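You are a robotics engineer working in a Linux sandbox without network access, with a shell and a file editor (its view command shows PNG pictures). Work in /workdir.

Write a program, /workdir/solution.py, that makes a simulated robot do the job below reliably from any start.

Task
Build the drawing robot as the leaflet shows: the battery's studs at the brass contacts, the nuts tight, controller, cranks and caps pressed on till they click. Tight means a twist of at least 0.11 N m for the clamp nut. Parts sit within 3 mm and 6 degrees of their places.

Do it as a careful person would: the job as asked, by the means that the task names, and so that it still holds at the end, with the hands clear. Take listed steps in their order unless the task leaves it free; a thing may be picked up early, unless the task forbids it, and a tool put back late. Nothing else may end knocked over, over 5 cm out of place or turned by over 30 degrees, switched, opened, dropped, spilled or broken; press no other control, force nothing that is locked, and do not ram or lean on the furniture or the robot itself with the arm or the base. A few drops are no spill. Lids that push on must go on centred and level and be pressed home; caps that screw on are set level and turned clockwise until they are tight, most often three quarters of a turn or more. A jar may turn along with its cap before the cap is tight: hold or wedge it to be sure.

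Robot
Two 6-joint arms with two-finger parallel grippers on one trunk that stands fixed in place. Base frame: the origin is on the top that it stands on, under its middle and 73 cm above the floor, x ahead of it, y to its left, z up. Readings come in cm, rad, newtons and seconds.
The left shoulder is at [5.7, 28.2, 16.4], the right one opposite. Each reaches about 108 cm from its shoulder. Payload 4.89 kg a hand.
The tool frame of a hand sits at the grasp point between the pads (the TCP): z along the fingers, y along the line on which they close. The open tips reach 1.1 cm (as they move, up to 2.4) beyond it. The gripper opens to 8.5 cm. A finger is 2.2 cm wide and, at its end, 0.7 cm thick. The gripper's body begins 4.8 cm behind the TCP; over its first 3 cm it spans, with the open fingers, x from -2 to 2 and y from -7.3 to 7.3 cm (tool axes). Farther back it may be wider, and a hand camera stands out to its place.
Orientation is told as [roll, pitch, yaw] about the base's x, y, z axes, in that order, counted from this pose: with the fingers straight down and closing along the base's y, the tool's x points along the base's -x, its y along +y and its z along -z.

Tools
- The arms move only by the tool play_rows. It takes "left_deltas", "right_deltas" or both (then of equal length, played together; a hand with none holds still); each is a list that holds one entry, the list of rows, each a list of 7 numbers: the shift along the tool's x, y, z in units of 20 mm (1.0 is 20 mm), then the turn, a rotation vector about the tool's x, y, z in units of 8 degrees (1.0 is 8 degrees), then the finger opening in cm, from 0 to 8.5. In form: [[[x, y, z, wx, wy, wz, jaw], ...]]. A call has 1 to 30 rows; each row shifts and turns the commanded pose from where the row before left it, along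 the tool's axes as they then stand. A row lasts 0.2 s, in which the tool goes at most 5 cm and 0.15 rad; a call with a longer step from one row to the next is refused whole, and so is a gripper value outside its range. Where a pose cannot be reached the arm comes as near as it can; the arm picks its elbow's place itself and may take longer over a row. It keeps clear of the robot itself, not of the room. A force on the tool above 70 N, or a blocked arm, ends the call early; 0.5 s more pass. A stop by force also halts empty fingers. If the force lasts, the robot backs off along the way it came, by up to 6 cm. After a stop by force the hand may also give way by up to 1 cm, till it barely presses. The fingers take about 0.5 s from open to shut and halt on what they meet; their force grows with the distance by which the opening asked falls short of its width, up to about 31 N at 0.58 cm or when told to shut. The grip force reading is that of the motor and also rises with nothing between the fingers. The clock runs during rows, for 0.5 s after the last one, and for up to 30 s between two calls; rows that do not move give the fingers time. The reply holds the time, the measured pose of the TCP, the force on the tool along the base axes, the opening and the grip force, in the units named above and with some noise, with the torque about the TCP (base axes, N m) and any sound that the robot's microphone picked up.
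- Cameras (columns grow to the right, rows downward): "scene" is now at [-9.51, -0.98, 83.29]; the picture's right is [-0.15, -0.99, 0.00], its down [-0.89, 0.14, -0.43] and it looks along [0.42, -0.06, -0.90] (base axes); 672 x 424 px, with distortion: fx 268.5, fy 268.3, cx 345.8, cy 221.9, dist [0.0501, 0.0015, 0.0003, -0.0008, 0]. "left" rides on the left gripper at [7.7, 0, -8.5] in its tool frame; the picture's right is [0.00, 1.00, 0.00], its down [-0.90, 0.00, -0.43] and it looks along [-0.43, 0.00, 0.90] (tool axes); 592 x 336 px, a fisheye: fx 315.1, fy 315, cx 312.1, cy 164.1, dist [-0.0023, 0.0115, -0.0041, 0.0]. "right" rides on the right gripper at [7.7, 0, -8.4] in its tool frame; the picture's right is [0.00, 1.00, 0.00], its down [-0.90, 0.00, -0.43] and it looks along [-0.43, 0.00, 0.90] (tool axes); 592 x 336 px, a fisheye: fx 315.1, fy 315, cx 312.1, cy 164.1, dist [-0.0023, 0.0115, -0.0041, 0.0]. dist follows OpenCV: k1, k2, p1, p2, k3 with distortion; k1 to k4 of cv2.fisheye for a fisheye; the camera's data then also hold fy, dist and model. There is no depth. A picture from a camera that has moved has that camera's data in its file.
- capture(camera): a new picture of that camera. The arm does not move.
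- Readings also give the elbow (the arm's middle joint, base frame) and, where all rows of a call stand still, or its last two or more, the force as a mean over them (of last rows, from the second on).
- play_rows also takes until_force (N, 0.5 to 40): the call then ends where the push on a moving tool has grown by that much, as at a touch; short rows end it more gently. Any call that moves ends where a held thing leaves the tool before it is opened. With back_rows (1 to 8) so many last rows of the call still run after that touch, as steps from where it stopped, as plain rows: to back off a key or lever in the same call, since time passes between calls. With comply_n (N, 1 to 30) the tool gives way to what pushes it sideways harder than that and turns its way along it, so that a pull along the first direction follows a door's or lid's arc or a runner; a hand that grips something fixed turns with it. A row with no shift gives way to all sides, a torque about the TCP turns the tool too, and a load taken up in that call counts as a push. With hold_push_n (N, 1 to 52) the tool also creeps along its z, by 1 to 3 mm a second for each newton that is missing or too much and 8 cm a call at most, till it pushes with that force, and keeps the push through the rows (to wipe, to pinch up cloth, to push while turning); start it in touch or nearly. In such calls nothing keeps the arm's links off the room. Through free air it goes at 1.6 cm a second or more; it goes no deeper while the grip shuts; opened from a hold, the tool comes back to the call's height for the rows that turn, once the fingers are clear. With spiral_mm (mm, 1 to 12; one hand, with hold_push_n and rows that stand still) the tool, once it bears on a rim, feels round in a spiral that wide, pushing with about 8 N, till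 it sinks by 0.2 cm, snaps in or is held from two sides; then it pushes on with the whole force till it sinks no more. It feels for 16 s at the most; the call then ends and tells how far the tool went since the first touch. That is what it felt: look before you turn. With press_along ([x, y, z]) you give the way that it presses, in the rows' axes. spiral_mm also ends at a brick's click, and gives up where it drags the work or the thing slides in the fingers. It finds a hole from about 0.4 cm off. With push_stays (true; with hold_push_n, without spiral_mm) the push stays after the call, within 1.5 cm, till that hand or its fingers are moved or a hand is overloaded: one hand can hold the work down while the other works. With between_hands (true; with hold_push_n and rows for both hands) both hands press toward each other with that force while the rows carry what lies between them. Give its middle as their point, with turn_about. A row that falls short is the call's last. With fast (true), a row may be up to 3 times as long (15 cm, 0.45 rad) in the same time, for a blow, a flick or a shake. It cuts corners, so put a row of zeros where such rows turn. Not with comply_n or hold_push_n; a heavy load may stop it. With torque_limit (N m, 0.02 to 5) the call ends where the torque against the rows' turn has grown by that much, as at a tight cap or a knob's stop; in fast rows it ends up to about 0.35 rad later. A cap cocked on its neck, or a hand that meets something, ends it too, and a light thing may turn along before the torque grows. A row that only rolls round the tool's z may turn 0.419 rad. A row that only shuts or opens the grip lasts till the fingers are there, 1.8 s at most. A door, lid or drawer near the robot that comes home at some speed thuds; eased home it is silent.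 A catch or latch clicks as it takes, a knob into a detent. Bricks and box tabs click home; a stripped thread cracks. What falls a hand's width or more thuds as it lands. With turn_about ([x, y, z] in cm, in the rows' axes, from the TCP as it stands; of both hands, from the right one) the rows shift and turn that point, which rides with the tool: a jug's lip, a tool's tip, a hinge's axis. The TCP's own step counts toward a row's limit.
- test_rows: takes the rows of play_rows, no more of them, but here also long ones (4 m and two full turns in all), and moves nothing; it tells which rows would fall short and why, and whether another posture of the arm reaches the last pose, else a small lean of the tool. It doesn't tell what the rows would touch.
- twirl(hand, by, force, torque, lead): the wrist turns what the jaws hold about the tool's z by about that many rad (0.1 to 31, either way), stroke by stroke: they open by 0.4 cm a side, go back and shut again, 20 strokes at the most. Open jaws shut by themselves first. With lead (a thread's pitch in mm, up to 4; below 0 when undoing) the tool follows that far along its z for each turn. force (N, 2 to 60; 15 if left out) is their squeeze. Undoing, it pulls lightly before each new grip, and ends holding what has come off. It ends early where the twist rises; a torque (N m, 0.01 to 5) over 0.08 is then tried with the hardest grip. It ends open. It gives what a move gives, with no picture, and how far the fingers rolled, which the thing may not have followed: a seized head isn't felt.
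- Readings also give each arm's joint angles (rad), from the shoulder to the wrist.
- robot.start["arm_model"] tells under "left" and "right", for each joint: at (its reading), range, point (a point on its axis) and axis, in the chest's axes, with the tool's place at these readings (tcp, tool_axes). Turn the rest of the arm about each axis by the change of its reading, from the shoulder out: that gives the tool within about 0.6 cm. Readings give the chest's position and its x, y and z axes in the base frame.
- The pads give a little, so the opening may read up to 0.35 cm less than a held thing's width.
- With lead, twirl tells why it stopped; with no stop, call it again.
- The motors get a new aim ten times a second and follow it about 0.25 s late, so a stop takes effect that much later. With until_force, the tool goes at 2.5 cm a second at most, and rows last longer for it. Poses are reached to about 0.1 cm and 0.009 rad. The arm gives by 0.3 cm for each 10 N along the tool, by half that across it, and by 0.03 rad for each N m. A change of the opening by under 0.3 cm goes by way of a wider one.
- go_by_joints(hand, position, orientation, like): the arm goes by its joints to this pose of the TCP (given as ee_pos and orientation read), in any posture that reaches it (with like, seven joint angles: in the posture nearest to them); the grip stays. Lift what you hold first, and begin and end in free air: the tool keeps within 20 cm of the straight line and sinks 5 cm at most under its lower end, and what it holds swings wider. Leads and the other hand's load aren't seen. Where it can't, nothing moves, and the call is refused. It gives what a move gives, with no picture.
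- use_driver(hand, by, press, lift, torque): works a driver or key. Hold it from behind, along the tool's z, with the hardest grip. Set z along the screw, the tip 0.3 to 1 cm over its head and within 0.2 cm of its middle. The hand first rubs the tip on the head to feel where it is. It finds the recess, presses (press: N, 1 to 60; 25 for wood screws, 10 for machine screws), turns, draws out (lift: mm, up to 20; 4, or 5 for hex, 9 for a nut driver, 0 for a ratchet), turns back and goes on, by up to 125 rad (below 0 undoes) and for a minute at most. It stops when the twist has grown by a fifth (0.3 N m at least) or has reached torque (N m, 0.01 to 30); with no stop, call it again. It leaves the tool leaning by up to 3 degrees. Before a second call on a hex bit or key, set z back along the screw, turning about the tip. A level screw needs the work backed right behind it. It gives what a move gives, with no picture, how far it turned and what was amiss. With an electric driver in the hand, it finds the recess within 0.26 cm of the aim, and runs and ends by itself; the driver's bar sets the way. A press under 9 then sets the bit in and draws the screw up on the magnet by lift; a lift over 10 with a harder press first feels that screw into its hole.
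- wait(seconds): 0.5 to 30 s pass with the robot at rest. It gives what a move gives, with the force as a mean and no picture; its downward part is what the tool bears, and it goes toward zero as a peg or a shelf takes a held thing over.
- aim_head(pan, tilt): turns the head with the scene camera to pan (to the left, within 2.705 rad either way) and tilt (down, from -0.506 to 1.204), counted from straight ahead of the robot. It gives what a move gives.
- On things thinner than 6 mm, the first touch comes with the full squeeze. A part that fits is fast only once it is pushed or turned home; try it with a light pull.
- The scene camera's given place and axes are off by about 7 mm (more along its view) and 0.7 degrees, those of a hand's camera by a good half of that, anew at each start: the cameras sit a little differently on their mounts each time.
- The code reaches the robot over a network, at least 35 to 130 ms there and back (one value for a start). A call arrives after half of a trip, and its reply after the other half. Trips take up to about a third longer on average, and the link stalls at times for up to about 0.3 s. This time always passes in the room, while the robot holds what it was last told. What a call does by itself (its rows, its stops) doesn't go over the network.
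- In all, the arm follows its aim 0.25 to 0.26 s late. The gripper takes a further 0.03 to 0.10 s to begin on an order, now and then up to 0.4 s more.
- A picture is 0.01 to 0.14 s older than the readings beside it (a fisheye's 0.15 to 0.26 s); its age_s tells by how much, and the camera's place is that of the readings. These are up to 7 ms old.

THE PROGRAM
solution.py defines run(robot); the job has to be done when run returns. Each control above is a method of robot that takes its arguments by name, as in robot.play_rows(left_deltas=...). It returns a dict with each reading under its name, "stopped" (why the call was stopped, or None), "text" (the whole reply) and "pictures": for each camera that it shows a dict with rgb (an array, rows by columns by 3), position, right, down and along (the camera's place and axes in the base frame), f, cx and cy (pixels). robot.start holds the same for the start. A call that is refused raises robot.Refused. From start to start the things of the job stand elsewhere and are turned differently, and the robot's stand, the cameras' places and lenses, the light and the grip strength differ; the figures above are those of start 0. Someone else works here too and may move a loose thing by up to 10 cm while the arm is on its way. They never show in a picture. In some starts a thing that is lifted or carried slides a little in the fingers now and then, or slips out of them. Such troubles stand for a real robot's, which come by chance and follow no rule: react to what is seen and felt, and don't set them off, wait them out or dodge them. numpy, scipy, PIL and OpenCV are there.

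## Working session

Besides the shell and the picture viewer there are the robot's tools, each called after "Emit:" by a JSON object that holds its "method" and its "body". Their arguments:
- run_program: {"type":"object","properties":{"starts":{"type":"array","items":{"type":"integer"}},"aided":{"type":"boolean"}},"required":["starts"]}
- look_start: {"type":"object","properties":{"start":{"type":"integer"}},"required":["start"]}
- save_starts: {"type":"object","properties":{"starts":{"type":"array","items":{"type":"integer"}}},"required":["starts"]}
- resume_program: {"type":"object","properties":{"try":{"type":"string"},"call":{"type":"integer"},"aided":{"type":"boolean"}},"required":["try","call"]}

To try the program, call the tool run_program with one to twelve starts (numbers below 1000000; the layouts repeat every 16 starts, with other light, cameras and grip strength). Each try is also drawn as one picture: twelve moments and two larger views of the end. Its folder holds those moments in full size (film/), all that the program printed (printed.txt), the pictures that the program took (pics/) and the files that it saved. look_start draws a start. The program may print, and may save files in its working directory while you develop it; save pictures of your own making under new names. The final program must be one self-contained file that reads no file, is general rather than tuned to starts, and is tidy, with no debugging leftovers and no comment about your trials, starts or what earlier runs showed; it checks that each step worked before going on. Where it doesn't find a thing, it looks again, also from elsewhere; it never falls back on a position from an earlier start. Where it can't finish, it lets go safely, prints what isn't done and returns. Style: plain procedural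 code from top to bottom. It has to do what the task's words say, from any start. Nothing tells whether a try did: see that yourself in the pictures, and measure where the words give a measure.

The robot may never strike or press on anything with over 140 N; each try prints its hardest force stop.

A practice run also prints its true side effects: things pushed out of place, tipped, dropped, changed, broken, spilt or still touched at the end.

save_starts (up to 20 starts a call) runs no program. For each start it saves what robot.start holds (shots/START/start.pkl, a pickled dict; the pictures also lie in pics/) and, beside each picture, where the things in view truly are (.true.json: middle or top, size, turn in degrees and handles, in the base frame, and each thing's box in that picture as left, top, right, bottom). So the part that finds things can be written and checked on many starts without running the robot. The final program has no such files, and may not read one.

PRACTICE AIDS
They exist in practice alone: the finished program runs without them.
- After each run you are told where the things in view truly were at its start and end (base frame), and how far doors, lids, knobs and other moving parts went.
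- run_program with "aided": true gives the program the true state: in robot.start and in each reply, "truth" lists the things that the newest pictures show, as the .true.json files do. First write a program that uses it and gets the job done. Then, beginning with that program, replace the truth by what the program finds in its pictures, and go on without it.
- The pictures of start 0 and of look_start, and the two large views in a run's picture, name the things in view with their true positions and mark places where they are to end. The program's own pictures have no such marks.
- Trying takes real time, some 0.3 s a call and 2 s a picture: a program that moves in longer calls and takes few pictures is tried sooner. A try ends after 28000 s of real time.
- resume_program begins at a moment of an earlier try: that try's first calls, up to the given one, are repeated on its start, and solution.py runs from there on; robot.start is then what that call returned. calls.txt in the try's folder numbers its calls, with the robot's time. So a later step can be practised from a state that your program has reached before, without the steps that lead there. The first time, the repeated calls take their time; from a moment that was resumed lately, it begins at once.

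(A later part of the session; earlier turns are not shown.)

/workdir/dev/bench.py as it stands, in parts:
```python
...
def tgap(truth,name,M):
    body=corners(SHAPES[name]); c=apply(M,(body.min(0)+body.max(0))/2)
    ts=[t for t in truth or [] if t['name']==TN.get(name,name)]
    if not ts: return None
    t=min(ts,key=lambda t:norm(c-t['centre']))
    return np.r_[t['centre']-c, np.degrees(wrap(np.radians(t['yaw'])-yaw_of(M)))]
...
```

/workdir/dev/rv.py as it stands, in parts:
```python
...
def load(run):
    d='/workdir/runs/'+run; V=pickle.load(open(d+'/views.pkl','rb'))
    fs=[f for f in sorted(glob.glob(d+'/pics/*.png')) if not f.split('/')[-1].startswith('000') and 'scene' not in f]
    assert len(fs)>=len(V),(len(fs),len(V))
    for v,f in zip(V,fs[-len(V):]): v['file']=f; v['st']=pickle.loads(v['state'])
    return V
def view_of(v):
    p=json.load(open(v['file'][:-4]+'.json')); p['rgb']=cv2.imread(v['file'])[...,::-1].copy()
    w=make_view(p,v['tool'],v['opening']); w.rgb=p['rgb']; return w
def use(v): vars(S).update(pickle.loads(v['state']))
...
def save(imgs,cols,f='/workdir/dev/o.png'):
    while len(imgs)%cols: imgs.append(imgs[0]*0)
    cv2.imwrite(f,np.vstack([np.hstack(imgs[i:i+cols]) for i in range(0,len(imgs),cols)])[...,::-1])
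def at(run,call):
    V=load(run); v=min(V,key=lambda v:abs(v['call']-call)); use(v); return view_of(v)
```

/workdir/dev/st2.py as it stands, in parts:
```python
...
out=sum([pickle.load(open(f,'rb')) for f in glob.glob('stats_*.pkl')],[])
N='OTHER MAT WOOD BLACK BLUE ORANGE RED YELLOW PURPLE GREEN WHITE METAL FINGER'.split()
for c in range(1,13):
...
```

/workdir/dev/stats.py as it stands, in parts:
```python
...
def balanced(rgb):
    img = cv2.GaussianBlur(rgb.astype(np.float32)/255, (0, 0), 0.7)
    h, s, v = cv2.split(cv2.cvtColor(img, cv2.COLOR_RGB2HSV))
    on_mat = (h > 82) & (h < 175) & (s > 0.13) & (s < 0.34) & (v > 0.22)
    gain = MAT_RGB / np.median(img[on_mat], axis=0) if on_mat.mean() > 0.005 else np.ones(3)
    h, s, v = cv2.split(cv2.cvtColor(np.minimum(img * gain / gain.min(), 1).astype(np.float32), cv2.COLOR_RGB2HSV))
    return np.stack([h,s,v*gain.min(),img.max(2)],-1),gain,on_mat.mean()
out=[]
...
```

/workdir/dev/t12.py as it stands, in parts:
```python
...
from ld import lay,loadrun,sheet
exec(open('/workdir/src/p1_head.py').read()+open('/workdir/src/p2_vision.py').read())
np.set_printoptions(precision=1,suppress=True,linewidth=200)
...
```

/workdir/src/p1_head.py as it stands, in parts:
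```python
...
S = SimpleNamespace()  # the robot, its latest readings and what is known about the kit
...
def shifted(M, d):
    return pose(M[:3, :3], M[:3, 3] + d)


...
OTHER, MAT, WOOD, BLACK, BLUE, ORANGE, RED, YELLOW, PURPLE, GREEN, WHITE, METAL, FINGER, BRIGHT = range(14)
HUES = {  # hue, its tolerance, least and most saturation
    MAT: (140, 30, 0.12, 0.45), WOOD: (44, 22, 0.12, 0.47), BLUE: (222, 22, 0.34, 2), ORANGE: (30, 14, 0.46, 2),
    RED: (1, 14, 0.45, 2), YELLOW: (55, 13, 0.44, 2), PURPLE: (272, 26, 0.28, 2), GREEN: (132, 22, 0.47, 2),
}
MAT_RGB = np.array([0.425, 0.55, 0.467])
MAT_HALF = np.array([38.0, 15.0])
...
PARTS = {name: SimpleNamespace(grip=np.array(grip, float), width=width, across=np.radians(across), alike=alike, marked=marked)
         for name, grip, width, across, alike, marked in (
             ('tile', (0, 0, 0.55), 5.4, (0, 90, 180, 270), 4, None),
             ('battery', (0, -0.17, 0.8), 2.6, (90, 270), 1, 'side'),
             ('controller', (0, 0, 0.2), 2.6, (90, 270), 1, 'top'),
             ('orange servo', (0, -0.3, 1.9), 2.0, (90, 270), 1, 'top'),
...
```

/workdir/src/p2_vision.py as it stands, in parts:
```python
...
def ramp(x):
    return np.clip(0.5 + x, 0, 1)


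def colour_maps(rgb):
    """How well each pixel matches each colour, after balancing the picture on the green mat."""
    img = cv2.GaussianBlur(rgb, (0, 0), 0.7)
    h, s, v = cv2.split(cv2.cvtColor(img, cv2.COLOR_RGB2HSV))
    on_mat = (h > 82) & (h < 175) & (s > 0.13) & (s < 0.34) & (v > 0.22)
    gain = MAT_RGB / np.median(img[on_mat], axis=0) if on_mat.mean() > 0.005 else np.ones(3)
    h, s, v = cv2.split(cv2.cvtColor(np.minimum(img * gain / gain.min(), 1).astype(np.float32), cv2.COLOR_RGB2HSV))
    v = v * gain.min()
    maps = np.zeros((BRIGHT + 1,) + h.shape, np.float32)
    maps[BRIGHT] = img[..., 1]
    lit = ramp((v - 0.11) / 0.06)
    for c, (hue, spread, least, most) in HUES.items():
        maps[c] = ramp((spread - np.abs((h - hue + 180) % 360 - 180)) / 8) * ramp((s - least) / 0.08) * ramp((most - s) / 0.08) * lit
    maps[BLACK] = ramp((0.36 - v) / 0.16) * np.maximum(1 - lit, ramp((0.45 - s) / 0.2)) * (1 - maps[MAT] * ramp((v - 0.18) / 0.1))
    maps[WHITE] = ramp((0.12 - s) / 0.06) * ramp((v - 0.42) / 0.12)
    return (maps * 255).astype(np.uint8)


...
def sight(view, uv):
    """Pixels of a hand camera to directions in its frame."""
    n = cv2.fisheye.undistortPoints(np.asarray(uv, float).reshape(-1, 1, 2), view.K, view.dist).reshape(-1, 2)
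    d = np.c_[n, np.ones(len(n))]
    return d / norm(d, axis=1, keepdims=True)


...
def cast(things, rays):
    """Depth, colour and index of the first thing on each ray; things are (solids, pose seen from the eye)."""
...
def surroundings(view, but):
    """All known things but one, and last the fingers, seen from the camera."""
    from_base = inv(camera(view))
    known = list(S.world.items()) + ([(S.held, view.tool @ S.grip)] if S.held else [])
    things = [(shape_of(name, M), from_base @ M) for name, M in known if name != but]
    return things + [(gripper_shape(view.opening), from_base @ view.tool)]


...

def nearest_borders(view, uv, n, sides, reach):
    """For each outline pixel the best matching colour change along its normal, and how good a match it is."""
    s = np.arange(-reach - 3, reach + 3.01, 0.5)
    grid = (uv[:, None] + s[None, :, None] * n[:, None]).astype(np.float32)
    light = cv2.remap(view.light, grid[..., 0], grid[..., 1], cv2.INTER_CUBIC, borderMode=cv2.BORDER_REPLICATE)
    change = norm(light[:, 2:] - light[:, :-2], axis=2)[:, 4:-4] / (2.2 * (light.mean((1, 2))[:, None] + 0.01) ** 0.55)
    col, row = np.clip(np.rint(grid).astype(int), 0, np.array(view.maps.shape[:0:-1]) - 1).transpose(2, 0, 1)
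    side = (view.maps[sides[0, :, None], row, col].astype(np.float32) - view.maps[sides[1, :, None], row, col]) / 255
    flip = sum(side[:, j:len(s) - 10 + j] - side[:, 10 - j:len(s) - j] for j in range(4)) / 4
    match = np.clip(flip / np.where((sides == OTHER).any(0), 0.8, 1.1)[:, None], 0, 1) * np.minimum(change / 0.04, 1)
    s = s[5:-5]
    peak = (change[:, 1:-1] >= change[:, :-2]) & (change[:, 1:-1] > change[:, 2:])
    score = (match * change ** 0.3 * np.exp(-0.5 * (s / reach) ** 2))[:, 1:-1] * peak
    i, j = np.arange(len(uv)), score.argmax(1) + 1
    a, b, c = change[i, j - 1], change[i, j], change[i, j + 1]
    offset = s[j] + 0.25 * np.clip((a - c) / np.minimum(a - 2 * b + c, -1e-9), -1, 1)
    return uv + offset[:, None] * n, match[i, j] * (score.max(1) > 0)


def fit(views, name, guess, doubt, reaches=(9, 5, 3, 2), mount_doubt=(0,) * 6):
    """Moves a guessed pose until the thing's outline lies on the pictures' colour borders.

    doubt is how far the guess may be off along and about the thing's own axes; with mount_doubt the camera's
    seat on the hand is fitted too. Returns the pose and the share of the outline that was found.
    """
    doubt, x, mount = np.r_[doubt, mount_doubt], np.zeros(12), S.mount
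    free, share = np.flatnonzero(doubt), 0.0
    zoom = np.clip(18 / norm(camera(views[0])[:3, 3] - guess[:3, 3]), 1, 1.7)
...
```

View /workdir/dev/o.png

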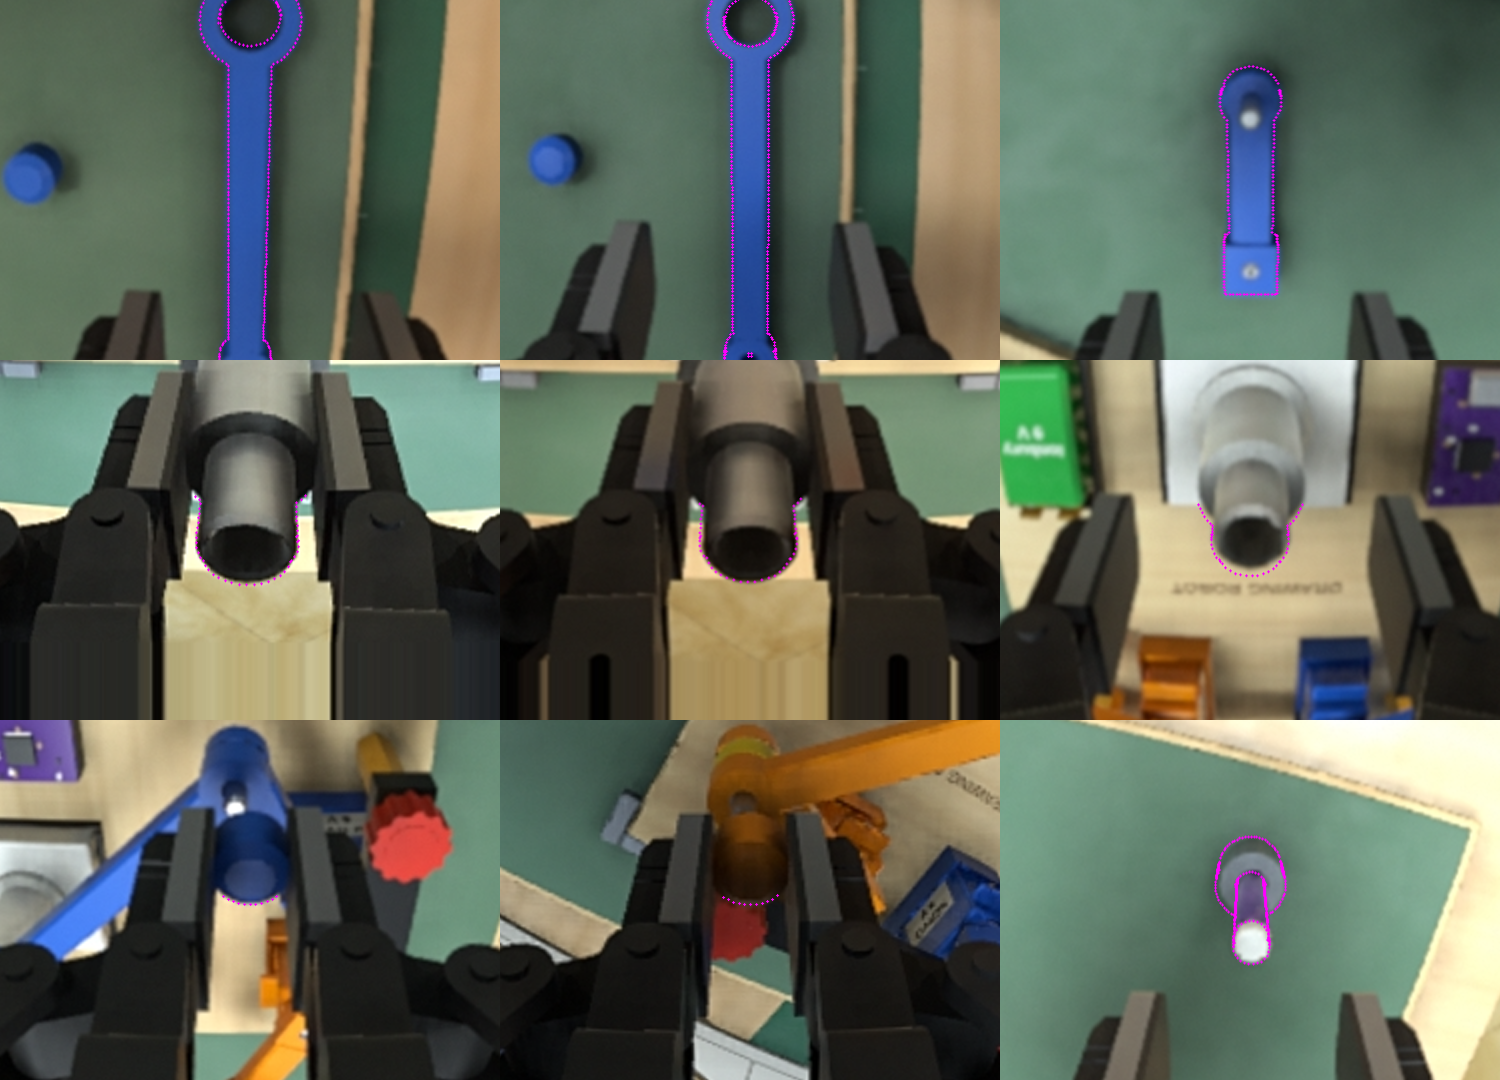

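```bash
cd /workdir/dev; cat >> rv.py <<'EOF'
PAL=np.array([(90,60,90),(60,130,90),(220,190,140),(0,0,0),(0,60,255),(255,130,0),(255,0,0),(255,255,0),(160,0,220),(0,255,0),(255,255,255),(0,200,200),(0,100,100),(0,0,0),(0,0,0)],float)
def classes(w):
    m=w.maps[:METAL].astype(float)/255; t=m.sum(0)
    return (np.einsum('cij,ck->ijk',m,PAL[:METAL])/np.maximum(t,1)[...,None]+np.maximum(1-t,0)[...,None]*np.array([110,70,110])).astype(np.uint8)
EOF
cat > t41.py <<'EOF'
from rv import *
imgs=[]
for a in sys.argv[1:]:
    run,call=a.split(':'); w=at(run,int(call)); imgs+=[w.rgb,classes(w)]
save(imgs,2 if len(imgs)<10 else 4)
EOF
python3 t41.py 016_start33:291 015_start0:287 016_start11:22 016_start12:19
```

```text
(no output)
```

View /workdir/dev/o.png

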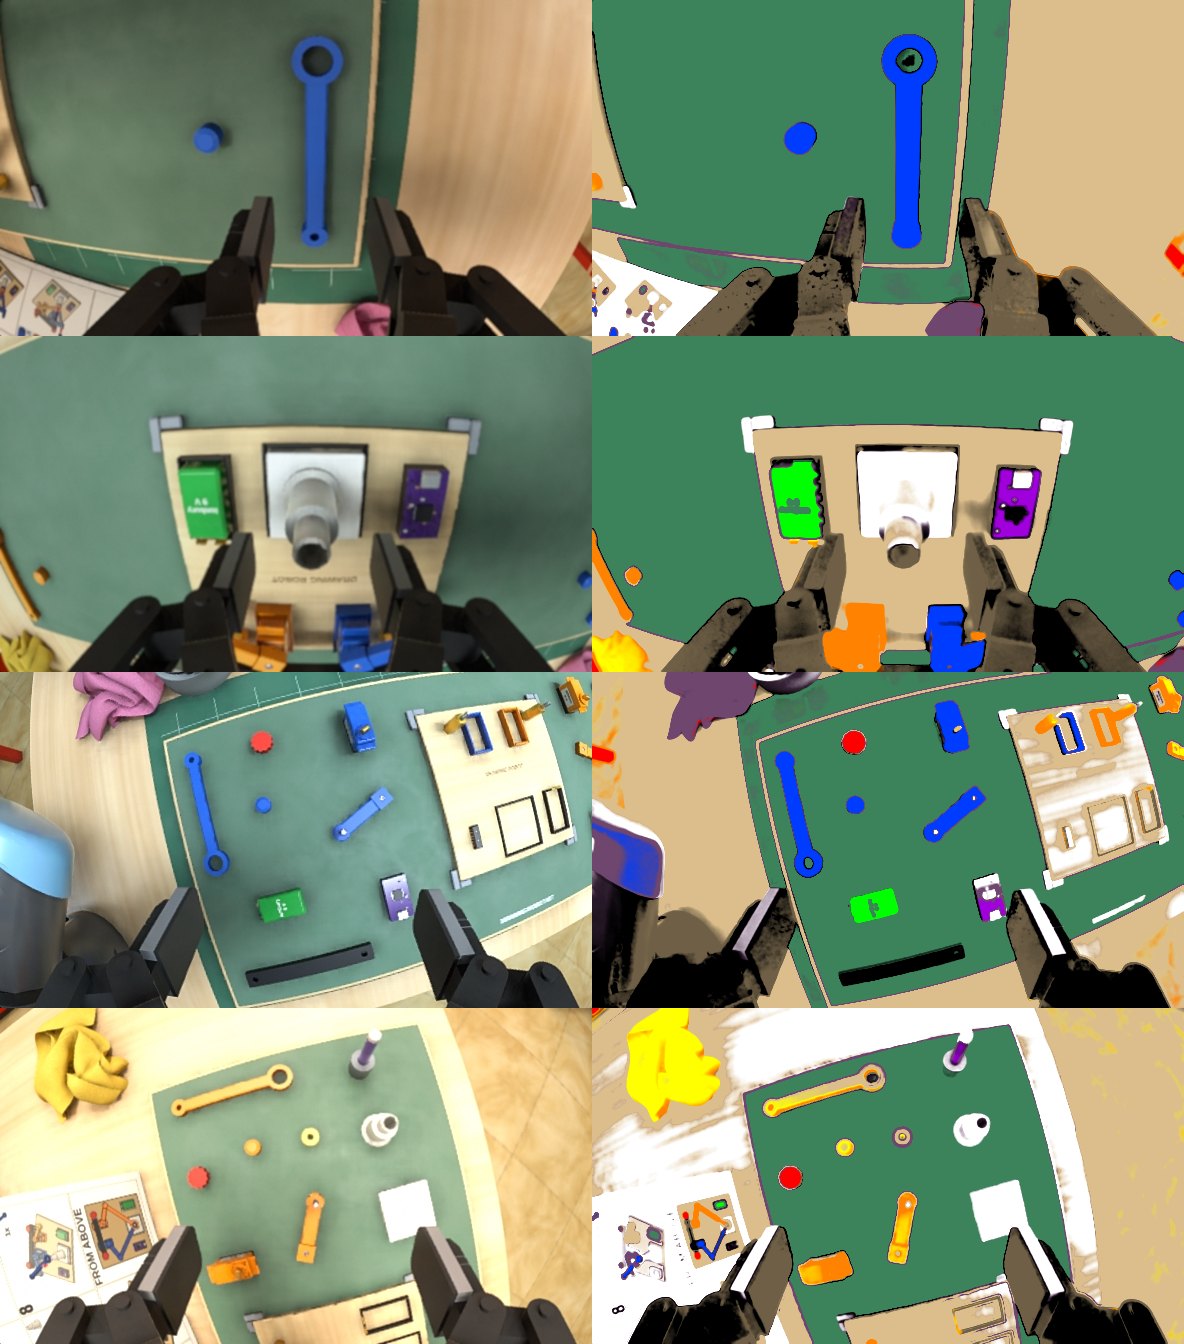

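```bash
cd /workdir/dev; cat > px.py <<'EOF'
# labelled pixels from recorded views
from rv import *
import multiprocessing as mp
from bench import tgap
cv2.setNumThreads(1)
def job(run):
    V=load(run); out=[]; rng=np.random.default_rng(0)
    first=min([int(l.split()[0]) for l in open(f'/workdir/runs/{run}/log.txt') if 'CHECKPOINT' in l]); v0=[v for v in V if v['call']>=first][0]
    uv=np.stack(np.meshgrid(np.arange(0,592,2.),np.arange(0,336,2.)),-1); 
    for v in V[:75]:
        use(v0 if v['call']<first else v)
        if v['call']<first: S.held=None
        w=view_of(v)
        for n in list(S.world):
            if n in PARTS:
                g=tgap(v['truth'],n,S.world[n])
                if g is not None and norm(g[:2])>0.5: S.world[n]=shifted(S.world[n],np.r_[g[:2],0])
        known=list(S.world)+([S.held] if S.held else [])
        d,c,i=cast(surroundings(w,None),sight(w,uv.reshape(-1,2)))
        c=c.reshape(uv.shape[:2]).astype(np.uint8); i=i.reshape(uv.shape[:2])
        img=cv2.GaussianBlur(w.rgb.astype(np.float32)/255,(0,0),0.7)[::2,::2]
        mat=np.median(img[c==MAT],axis=0) if (c==MAT).sum()>200 else None
        if mat is None: continue
        for k,n in enumerate(known):
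            for col in range(1,METAL):
                m=cv2.erode(((c==col)&(i==k)).astype(np.uint8),np.ones((3,3)))>0
                if m.sum()>=4:
                    p=img[m]; out.append((run,v['call'],n,col,n==S.held,mat,p[rng.permutation(len(p))[:30]]))
    return out
if __name__=='__main__':
    runs=sorted(os.path.basename(d) for d in glob.glob('/workdir/runs/01[56]_*'))
    with mp.Pool(2) as p: R=sum(p.map(job,runs,1),[])
    pickle.dump(R,open('px.pkl','wb')); print(len(R))
EOF
time python3 px.py
cat > t42.py <<'EOF'
from rv import *
R=pickle.load(open('px.pkl','rb'))
names='OTHER MAT WOOD BLACK BLUE ORANGE RED YELLOW PURPLE GREEN WHITE'.split()
def hsv(p,mat):
    gain=MAT_RGB/mat; q=(p*gain/gain.min()).astype(np.float32)
    h,s,v=cv2.cvtColor(q[None],cv2.COLOR_RGB2HSV)[0].T; return h,s,p.max(1)
imgs=[]
for col in (MAT,WOOD,ORANGE,YELLOW,WHITE,BLUE,PURPLE,GREEN,RED,BLACK):
    X=np.hstack([np.array(hsv(r[6],r[5])) for r in R if r[3]==col]); h,s,v=X
    for y,rng in ((s,(0,1)),(h,(0,90) if col in(WOOD,ORANGE,YELLOW) else (0,360))):
        H=np.histogram2d(y,v,bins=100,range=(rng,(0,1.001)))[0][::-1]; H=np.log1p(H)/np.log1p(H.max())
        im=cv2.resize(cv2.applyColorMap((H*255).astype(np.uint8),cv2.COLORMAP_INFERNO)[...,::-1],(300,300),interpolation=0).copy()
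        for t in range(0,300,30): im[t]=np.maximum(im[t],60); im[:,t]=np.maximum(im[:,t],60)
        cv2.putText(im,names[col]+(' s' if y is s else ' h%d'%rng[1]),(5,15),0,0.5,(0,255,255)); imgs.append(im)
save(imgs[0:10:2]+imgs[1:10:2]+imgs[10::2]+imgs[11::2],5)
EOF
python3 t42.py
```

```text
14105
real	1m44.866s
user	3m20.990s
sys	0m4.371s
```

View /workdir/dev/o.png

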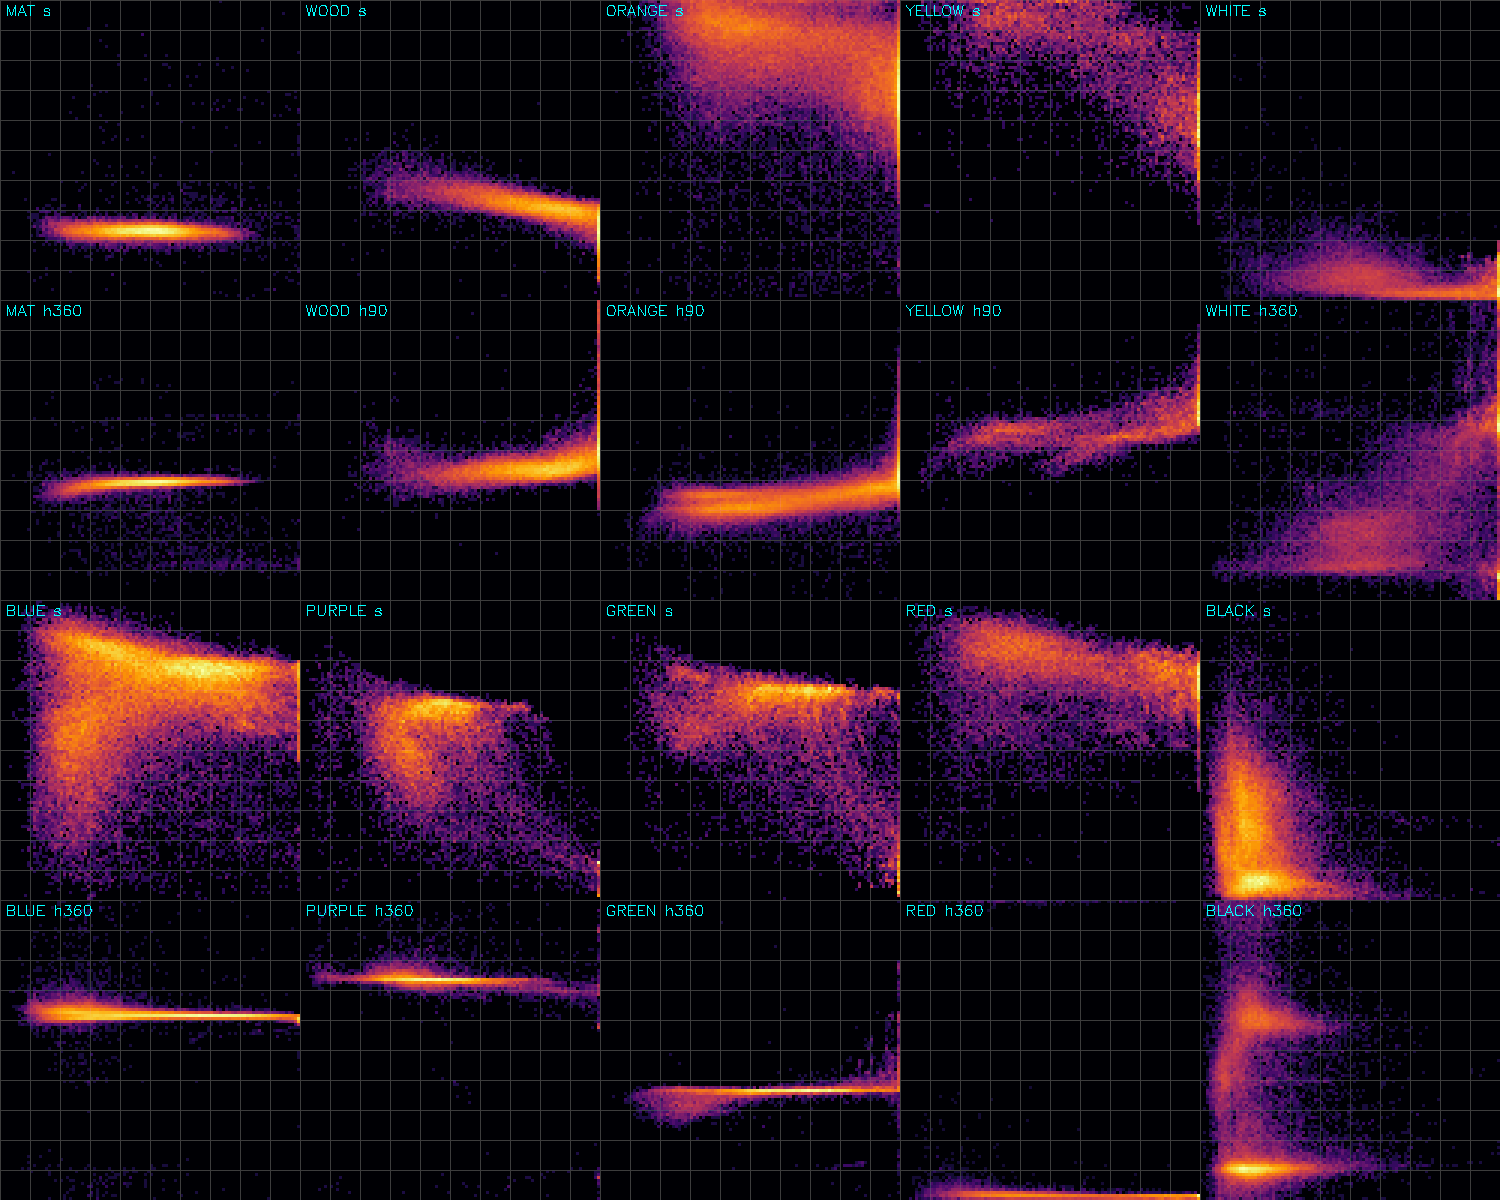

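```bash
cd /workdir/dev; cat > t43.py <<'EOF'
from rv import *
R=pickle.load(open('px.pkl','rb'))
names='OTHER MAT WOOD BLACK BLUE ORANGE RED YELLOW PURPLE GREEN WHITE'.split()
def hsv(p,mat):
    gain=MAT_RGB/mat; q=np.minimum(p*gain/gain.min(),1).astype(np.float32)
    h,s,v=cv2.cvtColor(q[None],cv2.COLOR_RGB2HSV)[0].T; return h,s,q[:,1]
for col in (WOOD,ORANGE,YELLOW,WHITE):
    h,s,g=np.hstack([np.array(hsv(r[6],r[5])) for r in R if r[3]==col]); print(names[col])
    for lo,hi in ((0.05,.15),(.15,.3),(.3,.5),(.5,.65),(.65,.75),(.75,.82),(.82,.88),(.88,.94),(.94,.98),(.98,1.01)):
        m=(g>=lo)&(g<hi)
        if m.sum()>20: print('  g %.2f'%lo,'n %5d'%m.sum(),'s',np.percentile(s[m],(2,10,50,90,98)).round(2),'h',np.percentile(h[m],(2,10,50,90,98)).round(0))
EOF
python3 t43.py
```

```text
WOOD
  g 0.15 n   569 s [0.28 0.33 0.39 0.47 0.5 ] h [30. 33. 39. 47. 52.]
  g 0.30 n  2987 s [0.3  0.33 0.36 0.41 0.45] h [32. 34. 38. 42. 46.]
  g 0.50 n  5897 s [0.29 0.31 0.33 0.37 0.39] h [34. 36. 39. 41. 44.]
  g 0.65 n  6565 s [0.27 0.29 0.31 0.34 0.35] h [36. 37. 39. 42. 44.]
  g 0.75 n  5085 s [0.25 0.27 0.3  0.32 0.34] h [36. 37. 40. 43. 46.]
  g 0.82 n  4074 s [0.23 0.26 0.29 0.32 0.33] h [37. 38. 41. 45. 48.]
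  g 0.88 n  3108 s [0.2  0.23 0.27 0.3  0.32] h [38. 40. 43. 47. 50.]
  g 0.94 n  1388 s [0.18 0.2  0.24 0.26 0.28] h [46. 47. 50. 54. 55.]
  g 0.98 n  2717 s [0.   0.03 0.15 0.22 0.24] h [ 55.  58.  60.  62. 180.]
ORANGE
  g 0.05 n  1819 s [0.62 0.81 0.94 0.99 1.  ] h [19. 22. 27. 31. 33.]
  g 0.15 n 22551 s [0.6  0.75 0.9  0.97 0.99] h [23. 26. 28. 32. 33.]
  g 0.30 n 21303 s [0.56 0.71 0.86 0.95 0.99] h [24. 27. 30. 33. 34.]
  g 0.50 n 15580 s [0.45 0.64 0.78 0.9  0.97] h [27. 29. 33. 35. 37.]
  g 0.65 n 10018 s [0.38 0.58 0.69 0.8  0.88] h [29. 32. 35. 38. 41.]
  g 0.75 n  3651 s [0.27 0.51 0.63 0.73 0.81] h [28. 36. 39. 43. 45.]
  g 0.82 n  1440 s [0.15 0.42 0.56 0.69 0.74] h [24. 40. 44. 48. 49.]
  g 0.88 n   724 s [0.12 0.4  0.57 0.66 0.7 ] h [28. 46. 50. 53. 54.]
  g 0.94 n   433 s [0.09 0.37 0.5  0.6  0.68] h [49. 53. 55. 57. 58.]
  g 0.98 n   531 s [0.   0.26 0.43 0.56 0.64] h [57. 58. 60. 60. 63.]
YELLOW
  g 0.05 n   199 s [0.65 0.77 0.92 1.   1.  ] h [35. 38. 44. 49. 62.]
  g 0.15 n  1317 s [0.67 0.79 0.93 0.99 1.  ] h [40. 44. 49. 52. 54.]
  g 0.30 n  2547 s [0.68 0.82 0.92 0.99 1.  ] h [40. 43. 50. 53. 55.]
  g 0.50 n  1597 s [0.61 0.7  0.86 0.96 0.99] h [43. 46. 49. 54. 56.]
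  g 0.65 n  1057 s [0.57 0.66 0.81 0.9  0.94] h [47. 48. 50. 55. 58.]
  g 0.75 n   879 s [0.49 0.58 0.72 0.87 0.91] h [48. 49. 52. 58. 61.]
  g 0.82 n  1013 s [0.45 0.53 0.66 0.8  0.87] h [48. 50. 54. 60. 62.]
  g 0.88 n   909 s [0.42 0.52 0.64 0.77 0.87] h [51. 53. 55. 60. 63.]
  g 0.94 n   696 s [0.42 0.47 0.59 0.73 0.85] h [55. 56. 57. 62. 64.]
  g 0.98 n  1342 s [0.29 0.38 0.53 0.66 0.76] h [58. 59. 60. 62. 65.]
WHITE
  g 0.05 n   221 s [0.02 0.06 0.2  0.41 0.76] h [ 23.  31.  44. 225. 259.]
  g 0.15 n   894 s [0.02 0.03 0.09 0.21 0.39] h [ 29.  35.  53. 148. 247.]
  g 0.30 n  5306 s [0.02 0.04 0.08 0.17 0.24] h [ 32.  38.  67. 114. 188.]
  g 0.50 n  6876 s [0.01 0.02 0.07 0.13 0.19] h [ 32.  40.  75. 122. 182.]
  g 0.65 n  3868 s [0.01 0.01 0.03 0.1  0.15] h [ 33.  45.  94. 175. 208.]
  g 0.75 n  2554 s [0.01 0.01 0.03 0.06 0.11] h [ 28.  50. 123. 193. 230.]
  g 0.82 n  2445 s [0.01 0.01 0.02 0.04 0.08] h [ 25.  60. 154. 207. 297.]
  g 0.88 n  3134 s [0.   0.01 0.03 0.05 0.11] h [ 14.  51. 183. 259. 341.]
  g 0.94 n  2652 s [0.   0.01 0.03 0.06 0.1 ] h [ 16.  35. 201. 257. 324.]
  g 0.98 n 11131 s [0.   0.   0.   0.03 0.05] h [ 42.  60. 180. 300. 300.]
```

```bash
cd /workdir; cp -r src src_v2; python3 - <<'EOF'
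import re
p='/workdir/src/p1_head.py'; s=open(p).read()
a=s.index("HUES = {"); b=s.index("MAT_RGB")
s=s[:a]+'''HUES = {  # hue, its tolerance, least and most saturation
    MAT: (140, 30, 0.13, 0.41), WOOD: (36, 22, 0.2, 0.5), BLUE: (222, 22, 0.35, 2), ORANGE: (28, 12, 0.47, 2),
    RED: (1, 14, 0.42, 2), YELLOW: (51, 11, 0.45, 2), PURPLE: (270, 26, 0.22, 2), GREEN: (132, 22, 0.43, 2),
}
'''+s[b:]
open(p,'w').write(s)
p='/workdir/src/p2_vision.py'; s=open(p).read()
a=s.index("    h, s, v = cv2.split(cv2.cvtColor(np.minimum(img"); b=s.index("    return (maps * 255)")
s=s[:a]+'''    balanced = np.minimum(img * gain / gain.min(), 1).astype(np.float32)
    h, s, v = cv2.split(cv2.cvtColor(balanced, cv2.COLOR_RGB2HSV))
    green, v = balanced[..., 1], v * gain.min()
    s = s / (1.24 - 0.6 * green)  # in bright light all colours pale, and the warm ones turn yellow
    maps = np.zeros((BRIGHT + 1,) + h.shape, np.float32)
    maps[BRIGHT] = img[..., 1]
    lit = ramp((v - 0.11) / 0.06)
    for c, (hue, spread, least, most) in HUES.items():
        off = np.abs((h - hue - max(0, 60 - hue) * green ** 4 + 180) % 360 - 180)
        maps[c] = ramp((spread - off) / 8) * ramp((s - least) / 0.08) * ramp((most - s) / 0.08) * lit
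    maps[BLACK] = ramp((0.36 - v) / 0.16) * np.maximum(1 - lit, ramp((0.4 - s) / 0.2)) * (1 - maps[MAT] * ramp((v - 0.18) / 0.1))
    maps[WHITE] = ramp((0.21 - s) / 0.08) * ramp((v - 0.2) / 0.16) * (1 - maps[MAT])
'''+s[b:]
a=s.index("def nearest_borders"); b=s.index("def fit(")
s=s[:a]+'''def nearest_borders(view, uv, n, sides, reach):
    """For each outline pixel the best matching colour change along its normal, and how good a match it is."""
    s = np.arange(-reach - 4.5, reach + 4.51, 0.5)
    grid = (uv[:, None] + s[None, :, None] * n[:, None]).astype(np.float32)
    light = cv2.remap(view.light, grid[..., 0], grid[..., 1], cv2.INTER_CUBIC, borderMode=cv2.BORDER_REPLICATE)
    change = norm(light[:, 2:] - light[:, :-2], axis=2)[:, 7:-7] / (2.2 * (light.mean((1, 2))[:, None] + 0.01) ** 0.55)
    col, row = np.clip(np.rint(grid).astype(int), 0, np.array(view.maps.shape[:0:-1]) - 1).transpose(2, 0, 1)
    side = (view.maps[sides[0, :, None], row, col].astype(np.float32) - view.maps[sides[1, :, None], row, col]) / 255
    flips = np.array([side[:, j:len(s) - 16 + j] - side[:, 16 - j:len(s) - j] for j in range(7)])
    flips = np.clip(flips / np.where((sides == OTHER).any(0), 0.8, 1.1)[:, None], 0, 1)
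    match, s = flips.max(0) * np.minimum(change / 0.04, 1), s[8:-8]
    peak = (change[:, 1:-1] >= change[:, :-2]) & (change[:, 1:-1] > change[:, 2:])
    score = (match * (0.3 + flips.mean(0)) * change ** 0.3 * np.exp(-0.5 * (s / reach) ** 2))[:, 1:-1] * peak
    i, j = np.arange(len(uv)), score.argmax(1) + 1
    a, b, c = change[i, j - 1], change[i, j], change[i, j + 1]
    offset = s[j] + 0.25 * np.clip((a - c) / np.minimum(a - 2 * b + c, -1e-9), -1, 1)
    return uv + offset[:, None] * n, match[i, j] * (score.max(1) > 0)


'''+s[b:]
open(p,'w').write(s)
EOF
cd dev; python3 bench.py pre | cut -c1-170; python3 bench.py held| cut -c1-170;  python3 t41.py 016_start33:291 015_start0:287 016_start11:22 016_start12:19
```

```text
312 17s
tile          n 24 med 0.97 low [('11', 62, 0.0), ('12', 59, 0.0), ('14', 62, 0.5)] err [-0.02 -0.01  0.01] [0.21 0.2  0.  ]
battery       n 22 med 0.83 low [('9', 62, 0.69), ('12', 80, 0.72), ('12', 88, 0.74)] err [0.   0.02 0.1 ] [0.14 0.07 0.  ]
controller    n 16 med 0.90 low [('0', 89, 0.88), ('2', 82, 0.88), ('15', 70, 0.88)] err [-0.01 -0.01 -0.05] [0.09 0.09 0.  ]
orange servo  n 16 med 0.98 low [('7', 98, 0.85), ('12', 124, 0.87), ('2', 100, 0.88)] err [ 0.05 -0.01  0.  ] [0.11 0.13 0.  ]
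blue servo    n 17 med 0.96 low [('10', 116, 0.78), ('12', 142, 0.79), ('4', 114, 0.86)] err [-0.01 -0.01  0.  ] [0.11 0.15 0.  ]
bar           n 17 med 0.84 low [('3', 137, 0.67), ('4', 135, 0.71), ('5', 140, 0.72)] err [ 0.02 -0.    0.  ] [0.08 0.07 0.  ]
first nut     n 16 med 0.79 low [('10', 163, 0.65), ('9', 156, 0.71), ('7', 153, 0.73)] err [-0.02 -0.02  0.02] [0.12 0.08 0.  ]
second nut    n 17 med 0.76 low [('4', 172, 0.67), ('10', 188, 0.71), ('0', 185, 0.73)] err [-0.02 -0.03  0.02] [0.06 0.07 0.  ]
orange crank  n 16 med 0.85 low [('11', 232, 0.79), ('10', 207, 0.79), ('13', 181, 0.79)] err [-0.18 -0.05 -0.05] [0.19 0.08 0.  ]
blue crank    n 18 med 0.79 low [('0', 225, 0.66), ('5', 218, 0.66), ('5', 215, 0.68)] err [-0.03  0.19 -0.05] [0.1  0.16 0.  ]
spacer        n 22 med 0.80 low [('12', 277, 0.56), ('0', 242, 0.74), ('15', 212, 0.75)] err [0.   0.02 0.  ] [0.1  0.11 0.  ]
carriage      n 25 med 0.99 low [('8', 257, 0.0), ('7', 282, 0.93), ('9', 251, 0.96)] err [-0.05 -0.02  0.02] [0.18 0.08 0.  ]
blue link     n 25 med 0.82 low [('8', 287, 0.63), ('12', 345, 0.69), ('8', 295, 0.71)] err [-0.    0.01  0.  ] [0.09 0.06 0.  ]
orange link   n 17 med 0.90 low [('9', 327, 0.77), ('7', 336, 0.8), ('3', 305, 0.8)] err [-0.01  0.04  0.  ] [0.11 0.09 0.  ]
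pen           n 12 med 0.70 low [('1', 299, 0.63), ('9', 357, 0.65), ('7', 368, 0.68)] err [-0.01  0.08 -0.  ] [0.1  0.13 0.  ]
orange cap    n 13 med 0.88 low [('15', 372, 0.85), ('10', 374, 0.86), ('9', 379, 0.86)]
blue cap      n 19 med 0.89 low [('5', 434, 0.84), ('1', 337, 0.85), ('8', 442, 0.85)] err [-0.    0.02  0.15] [0.09 0.1  0.  ]
546 28s
tile          n 37 med 0.97 low [('14', 69, 0.45), ('14', 66, 0.47), ('0', 59, 0.62)] err [0.03 0.05 0.05] [0.32 0.32 0.37]
battery       n 35 med 0.88 low [('6', 67, 0.12), ('12', 92, 0.57), ('5', 72, 0.76)] err [ 0.04 -0.03  0.04] [0.13 0.16 0.18]
controller    n 32 med 0.91 low [('8', 85, 0.78), ('0', 95, 0.79), ('8', 88, 0.81)] err [ 0.01 -0.03  0.01] [0.08 0.13 0.06]
orange servo  n 32 med 0.90 low [('15', 95, 0.77), ('12', 128, 0.79), ('7', 101, 0.82)] err [ 0.12 -0.16  0.16] [0.08 0.31 0.1 ]
blue servo    n 32 med 0.93 low [('1', 100, 0.83), ('9', 116, 0.85), ('3', 120, 0.86)] err [ 0.09 -0.1   0.16] [0.12 0.25 0.23]
bar           n 33 med 0.92 low [('13', 125, 0.63), ('5', 144, 0.66), ('15', 126, 0.67)] err [-0.05  0.01 -0.15] [0.06 0.1  0.18]
first nut     n 32 med 0.88 low [('12', 193, 0.69), ('11', 195, 0.7), ('3', 161, 0.73)] err [-0.19 -0.06  0.22] [0.14 0.23 0.21]
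second nut    n 34 med 0.87 low [('2', 180, 0.49), ('10', 191, 0.59), ('15', 163, 0.72)] err [-0.19 -0.13  0.22] [0.18 0.21 0.22]
orange crank  n 32 med 1.00 low [('4', 197, 0.91), ('2', 199, 0.91), ('2', 202, 0.92)] err [-0.17 -0.01 -0.04] [0.11 0.17 0.08]
blue crank    n 32 med 1.00 low [('3', 218, 0.69), ('0', 228, 0.76), ('2', 218, 0.76)] err [-0.01  0.21 -0.07] [0.16 0.23 0.07]
spacer        n 36 med 1.00 low [('3', 236, 0.9), ('15', 215, 0.96), ('0', 246, 0.96)] err [-0.02 -0.04  0.09] [0.15 0.19 0.11]
carriage      n 40 med 0.88 low [('13', 274, 0.29), ('11', 314, 0.39), ('7', 274, 0.49)] err [-0.01  0.01  0.  ] [0.13 0.1  0.12]
blue link     n 28 med 0.91 low [('0', 302, 0.68), ('1', 249, 0.72), ('15', 309, 0.72)] err [ 0.01 -0.01 -0.01] [0.08 0.06 0.06]
orange link   n 29 med 0.92 low [('9', 330, 0.72), ('17', 295, 0.75), ('1', 277, 0.81)] err [ 0.04  0.03 -0.03] [0.11 0.09 0.06]
pen           n 24 med 0.75 low [('8', 376, 0.6), ('5', 381, 0.62), ('1', 303, 0.63)] err [0.01 0.16 0.09] [0.35 0.14 0.33]
orange cap    n 26 med 1.00 low [('17', 338, 0.0), ('5', 401, 0.71), ('3', 386, 0.92)]
blue cap      n 32 med 0.88 low [('1', 344, 0.0), ('3', 446, 0.0), ('3', 460, 0.0)] err [-0.05  0.04  0.18] [0.11 0.14 0.1 ]
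```

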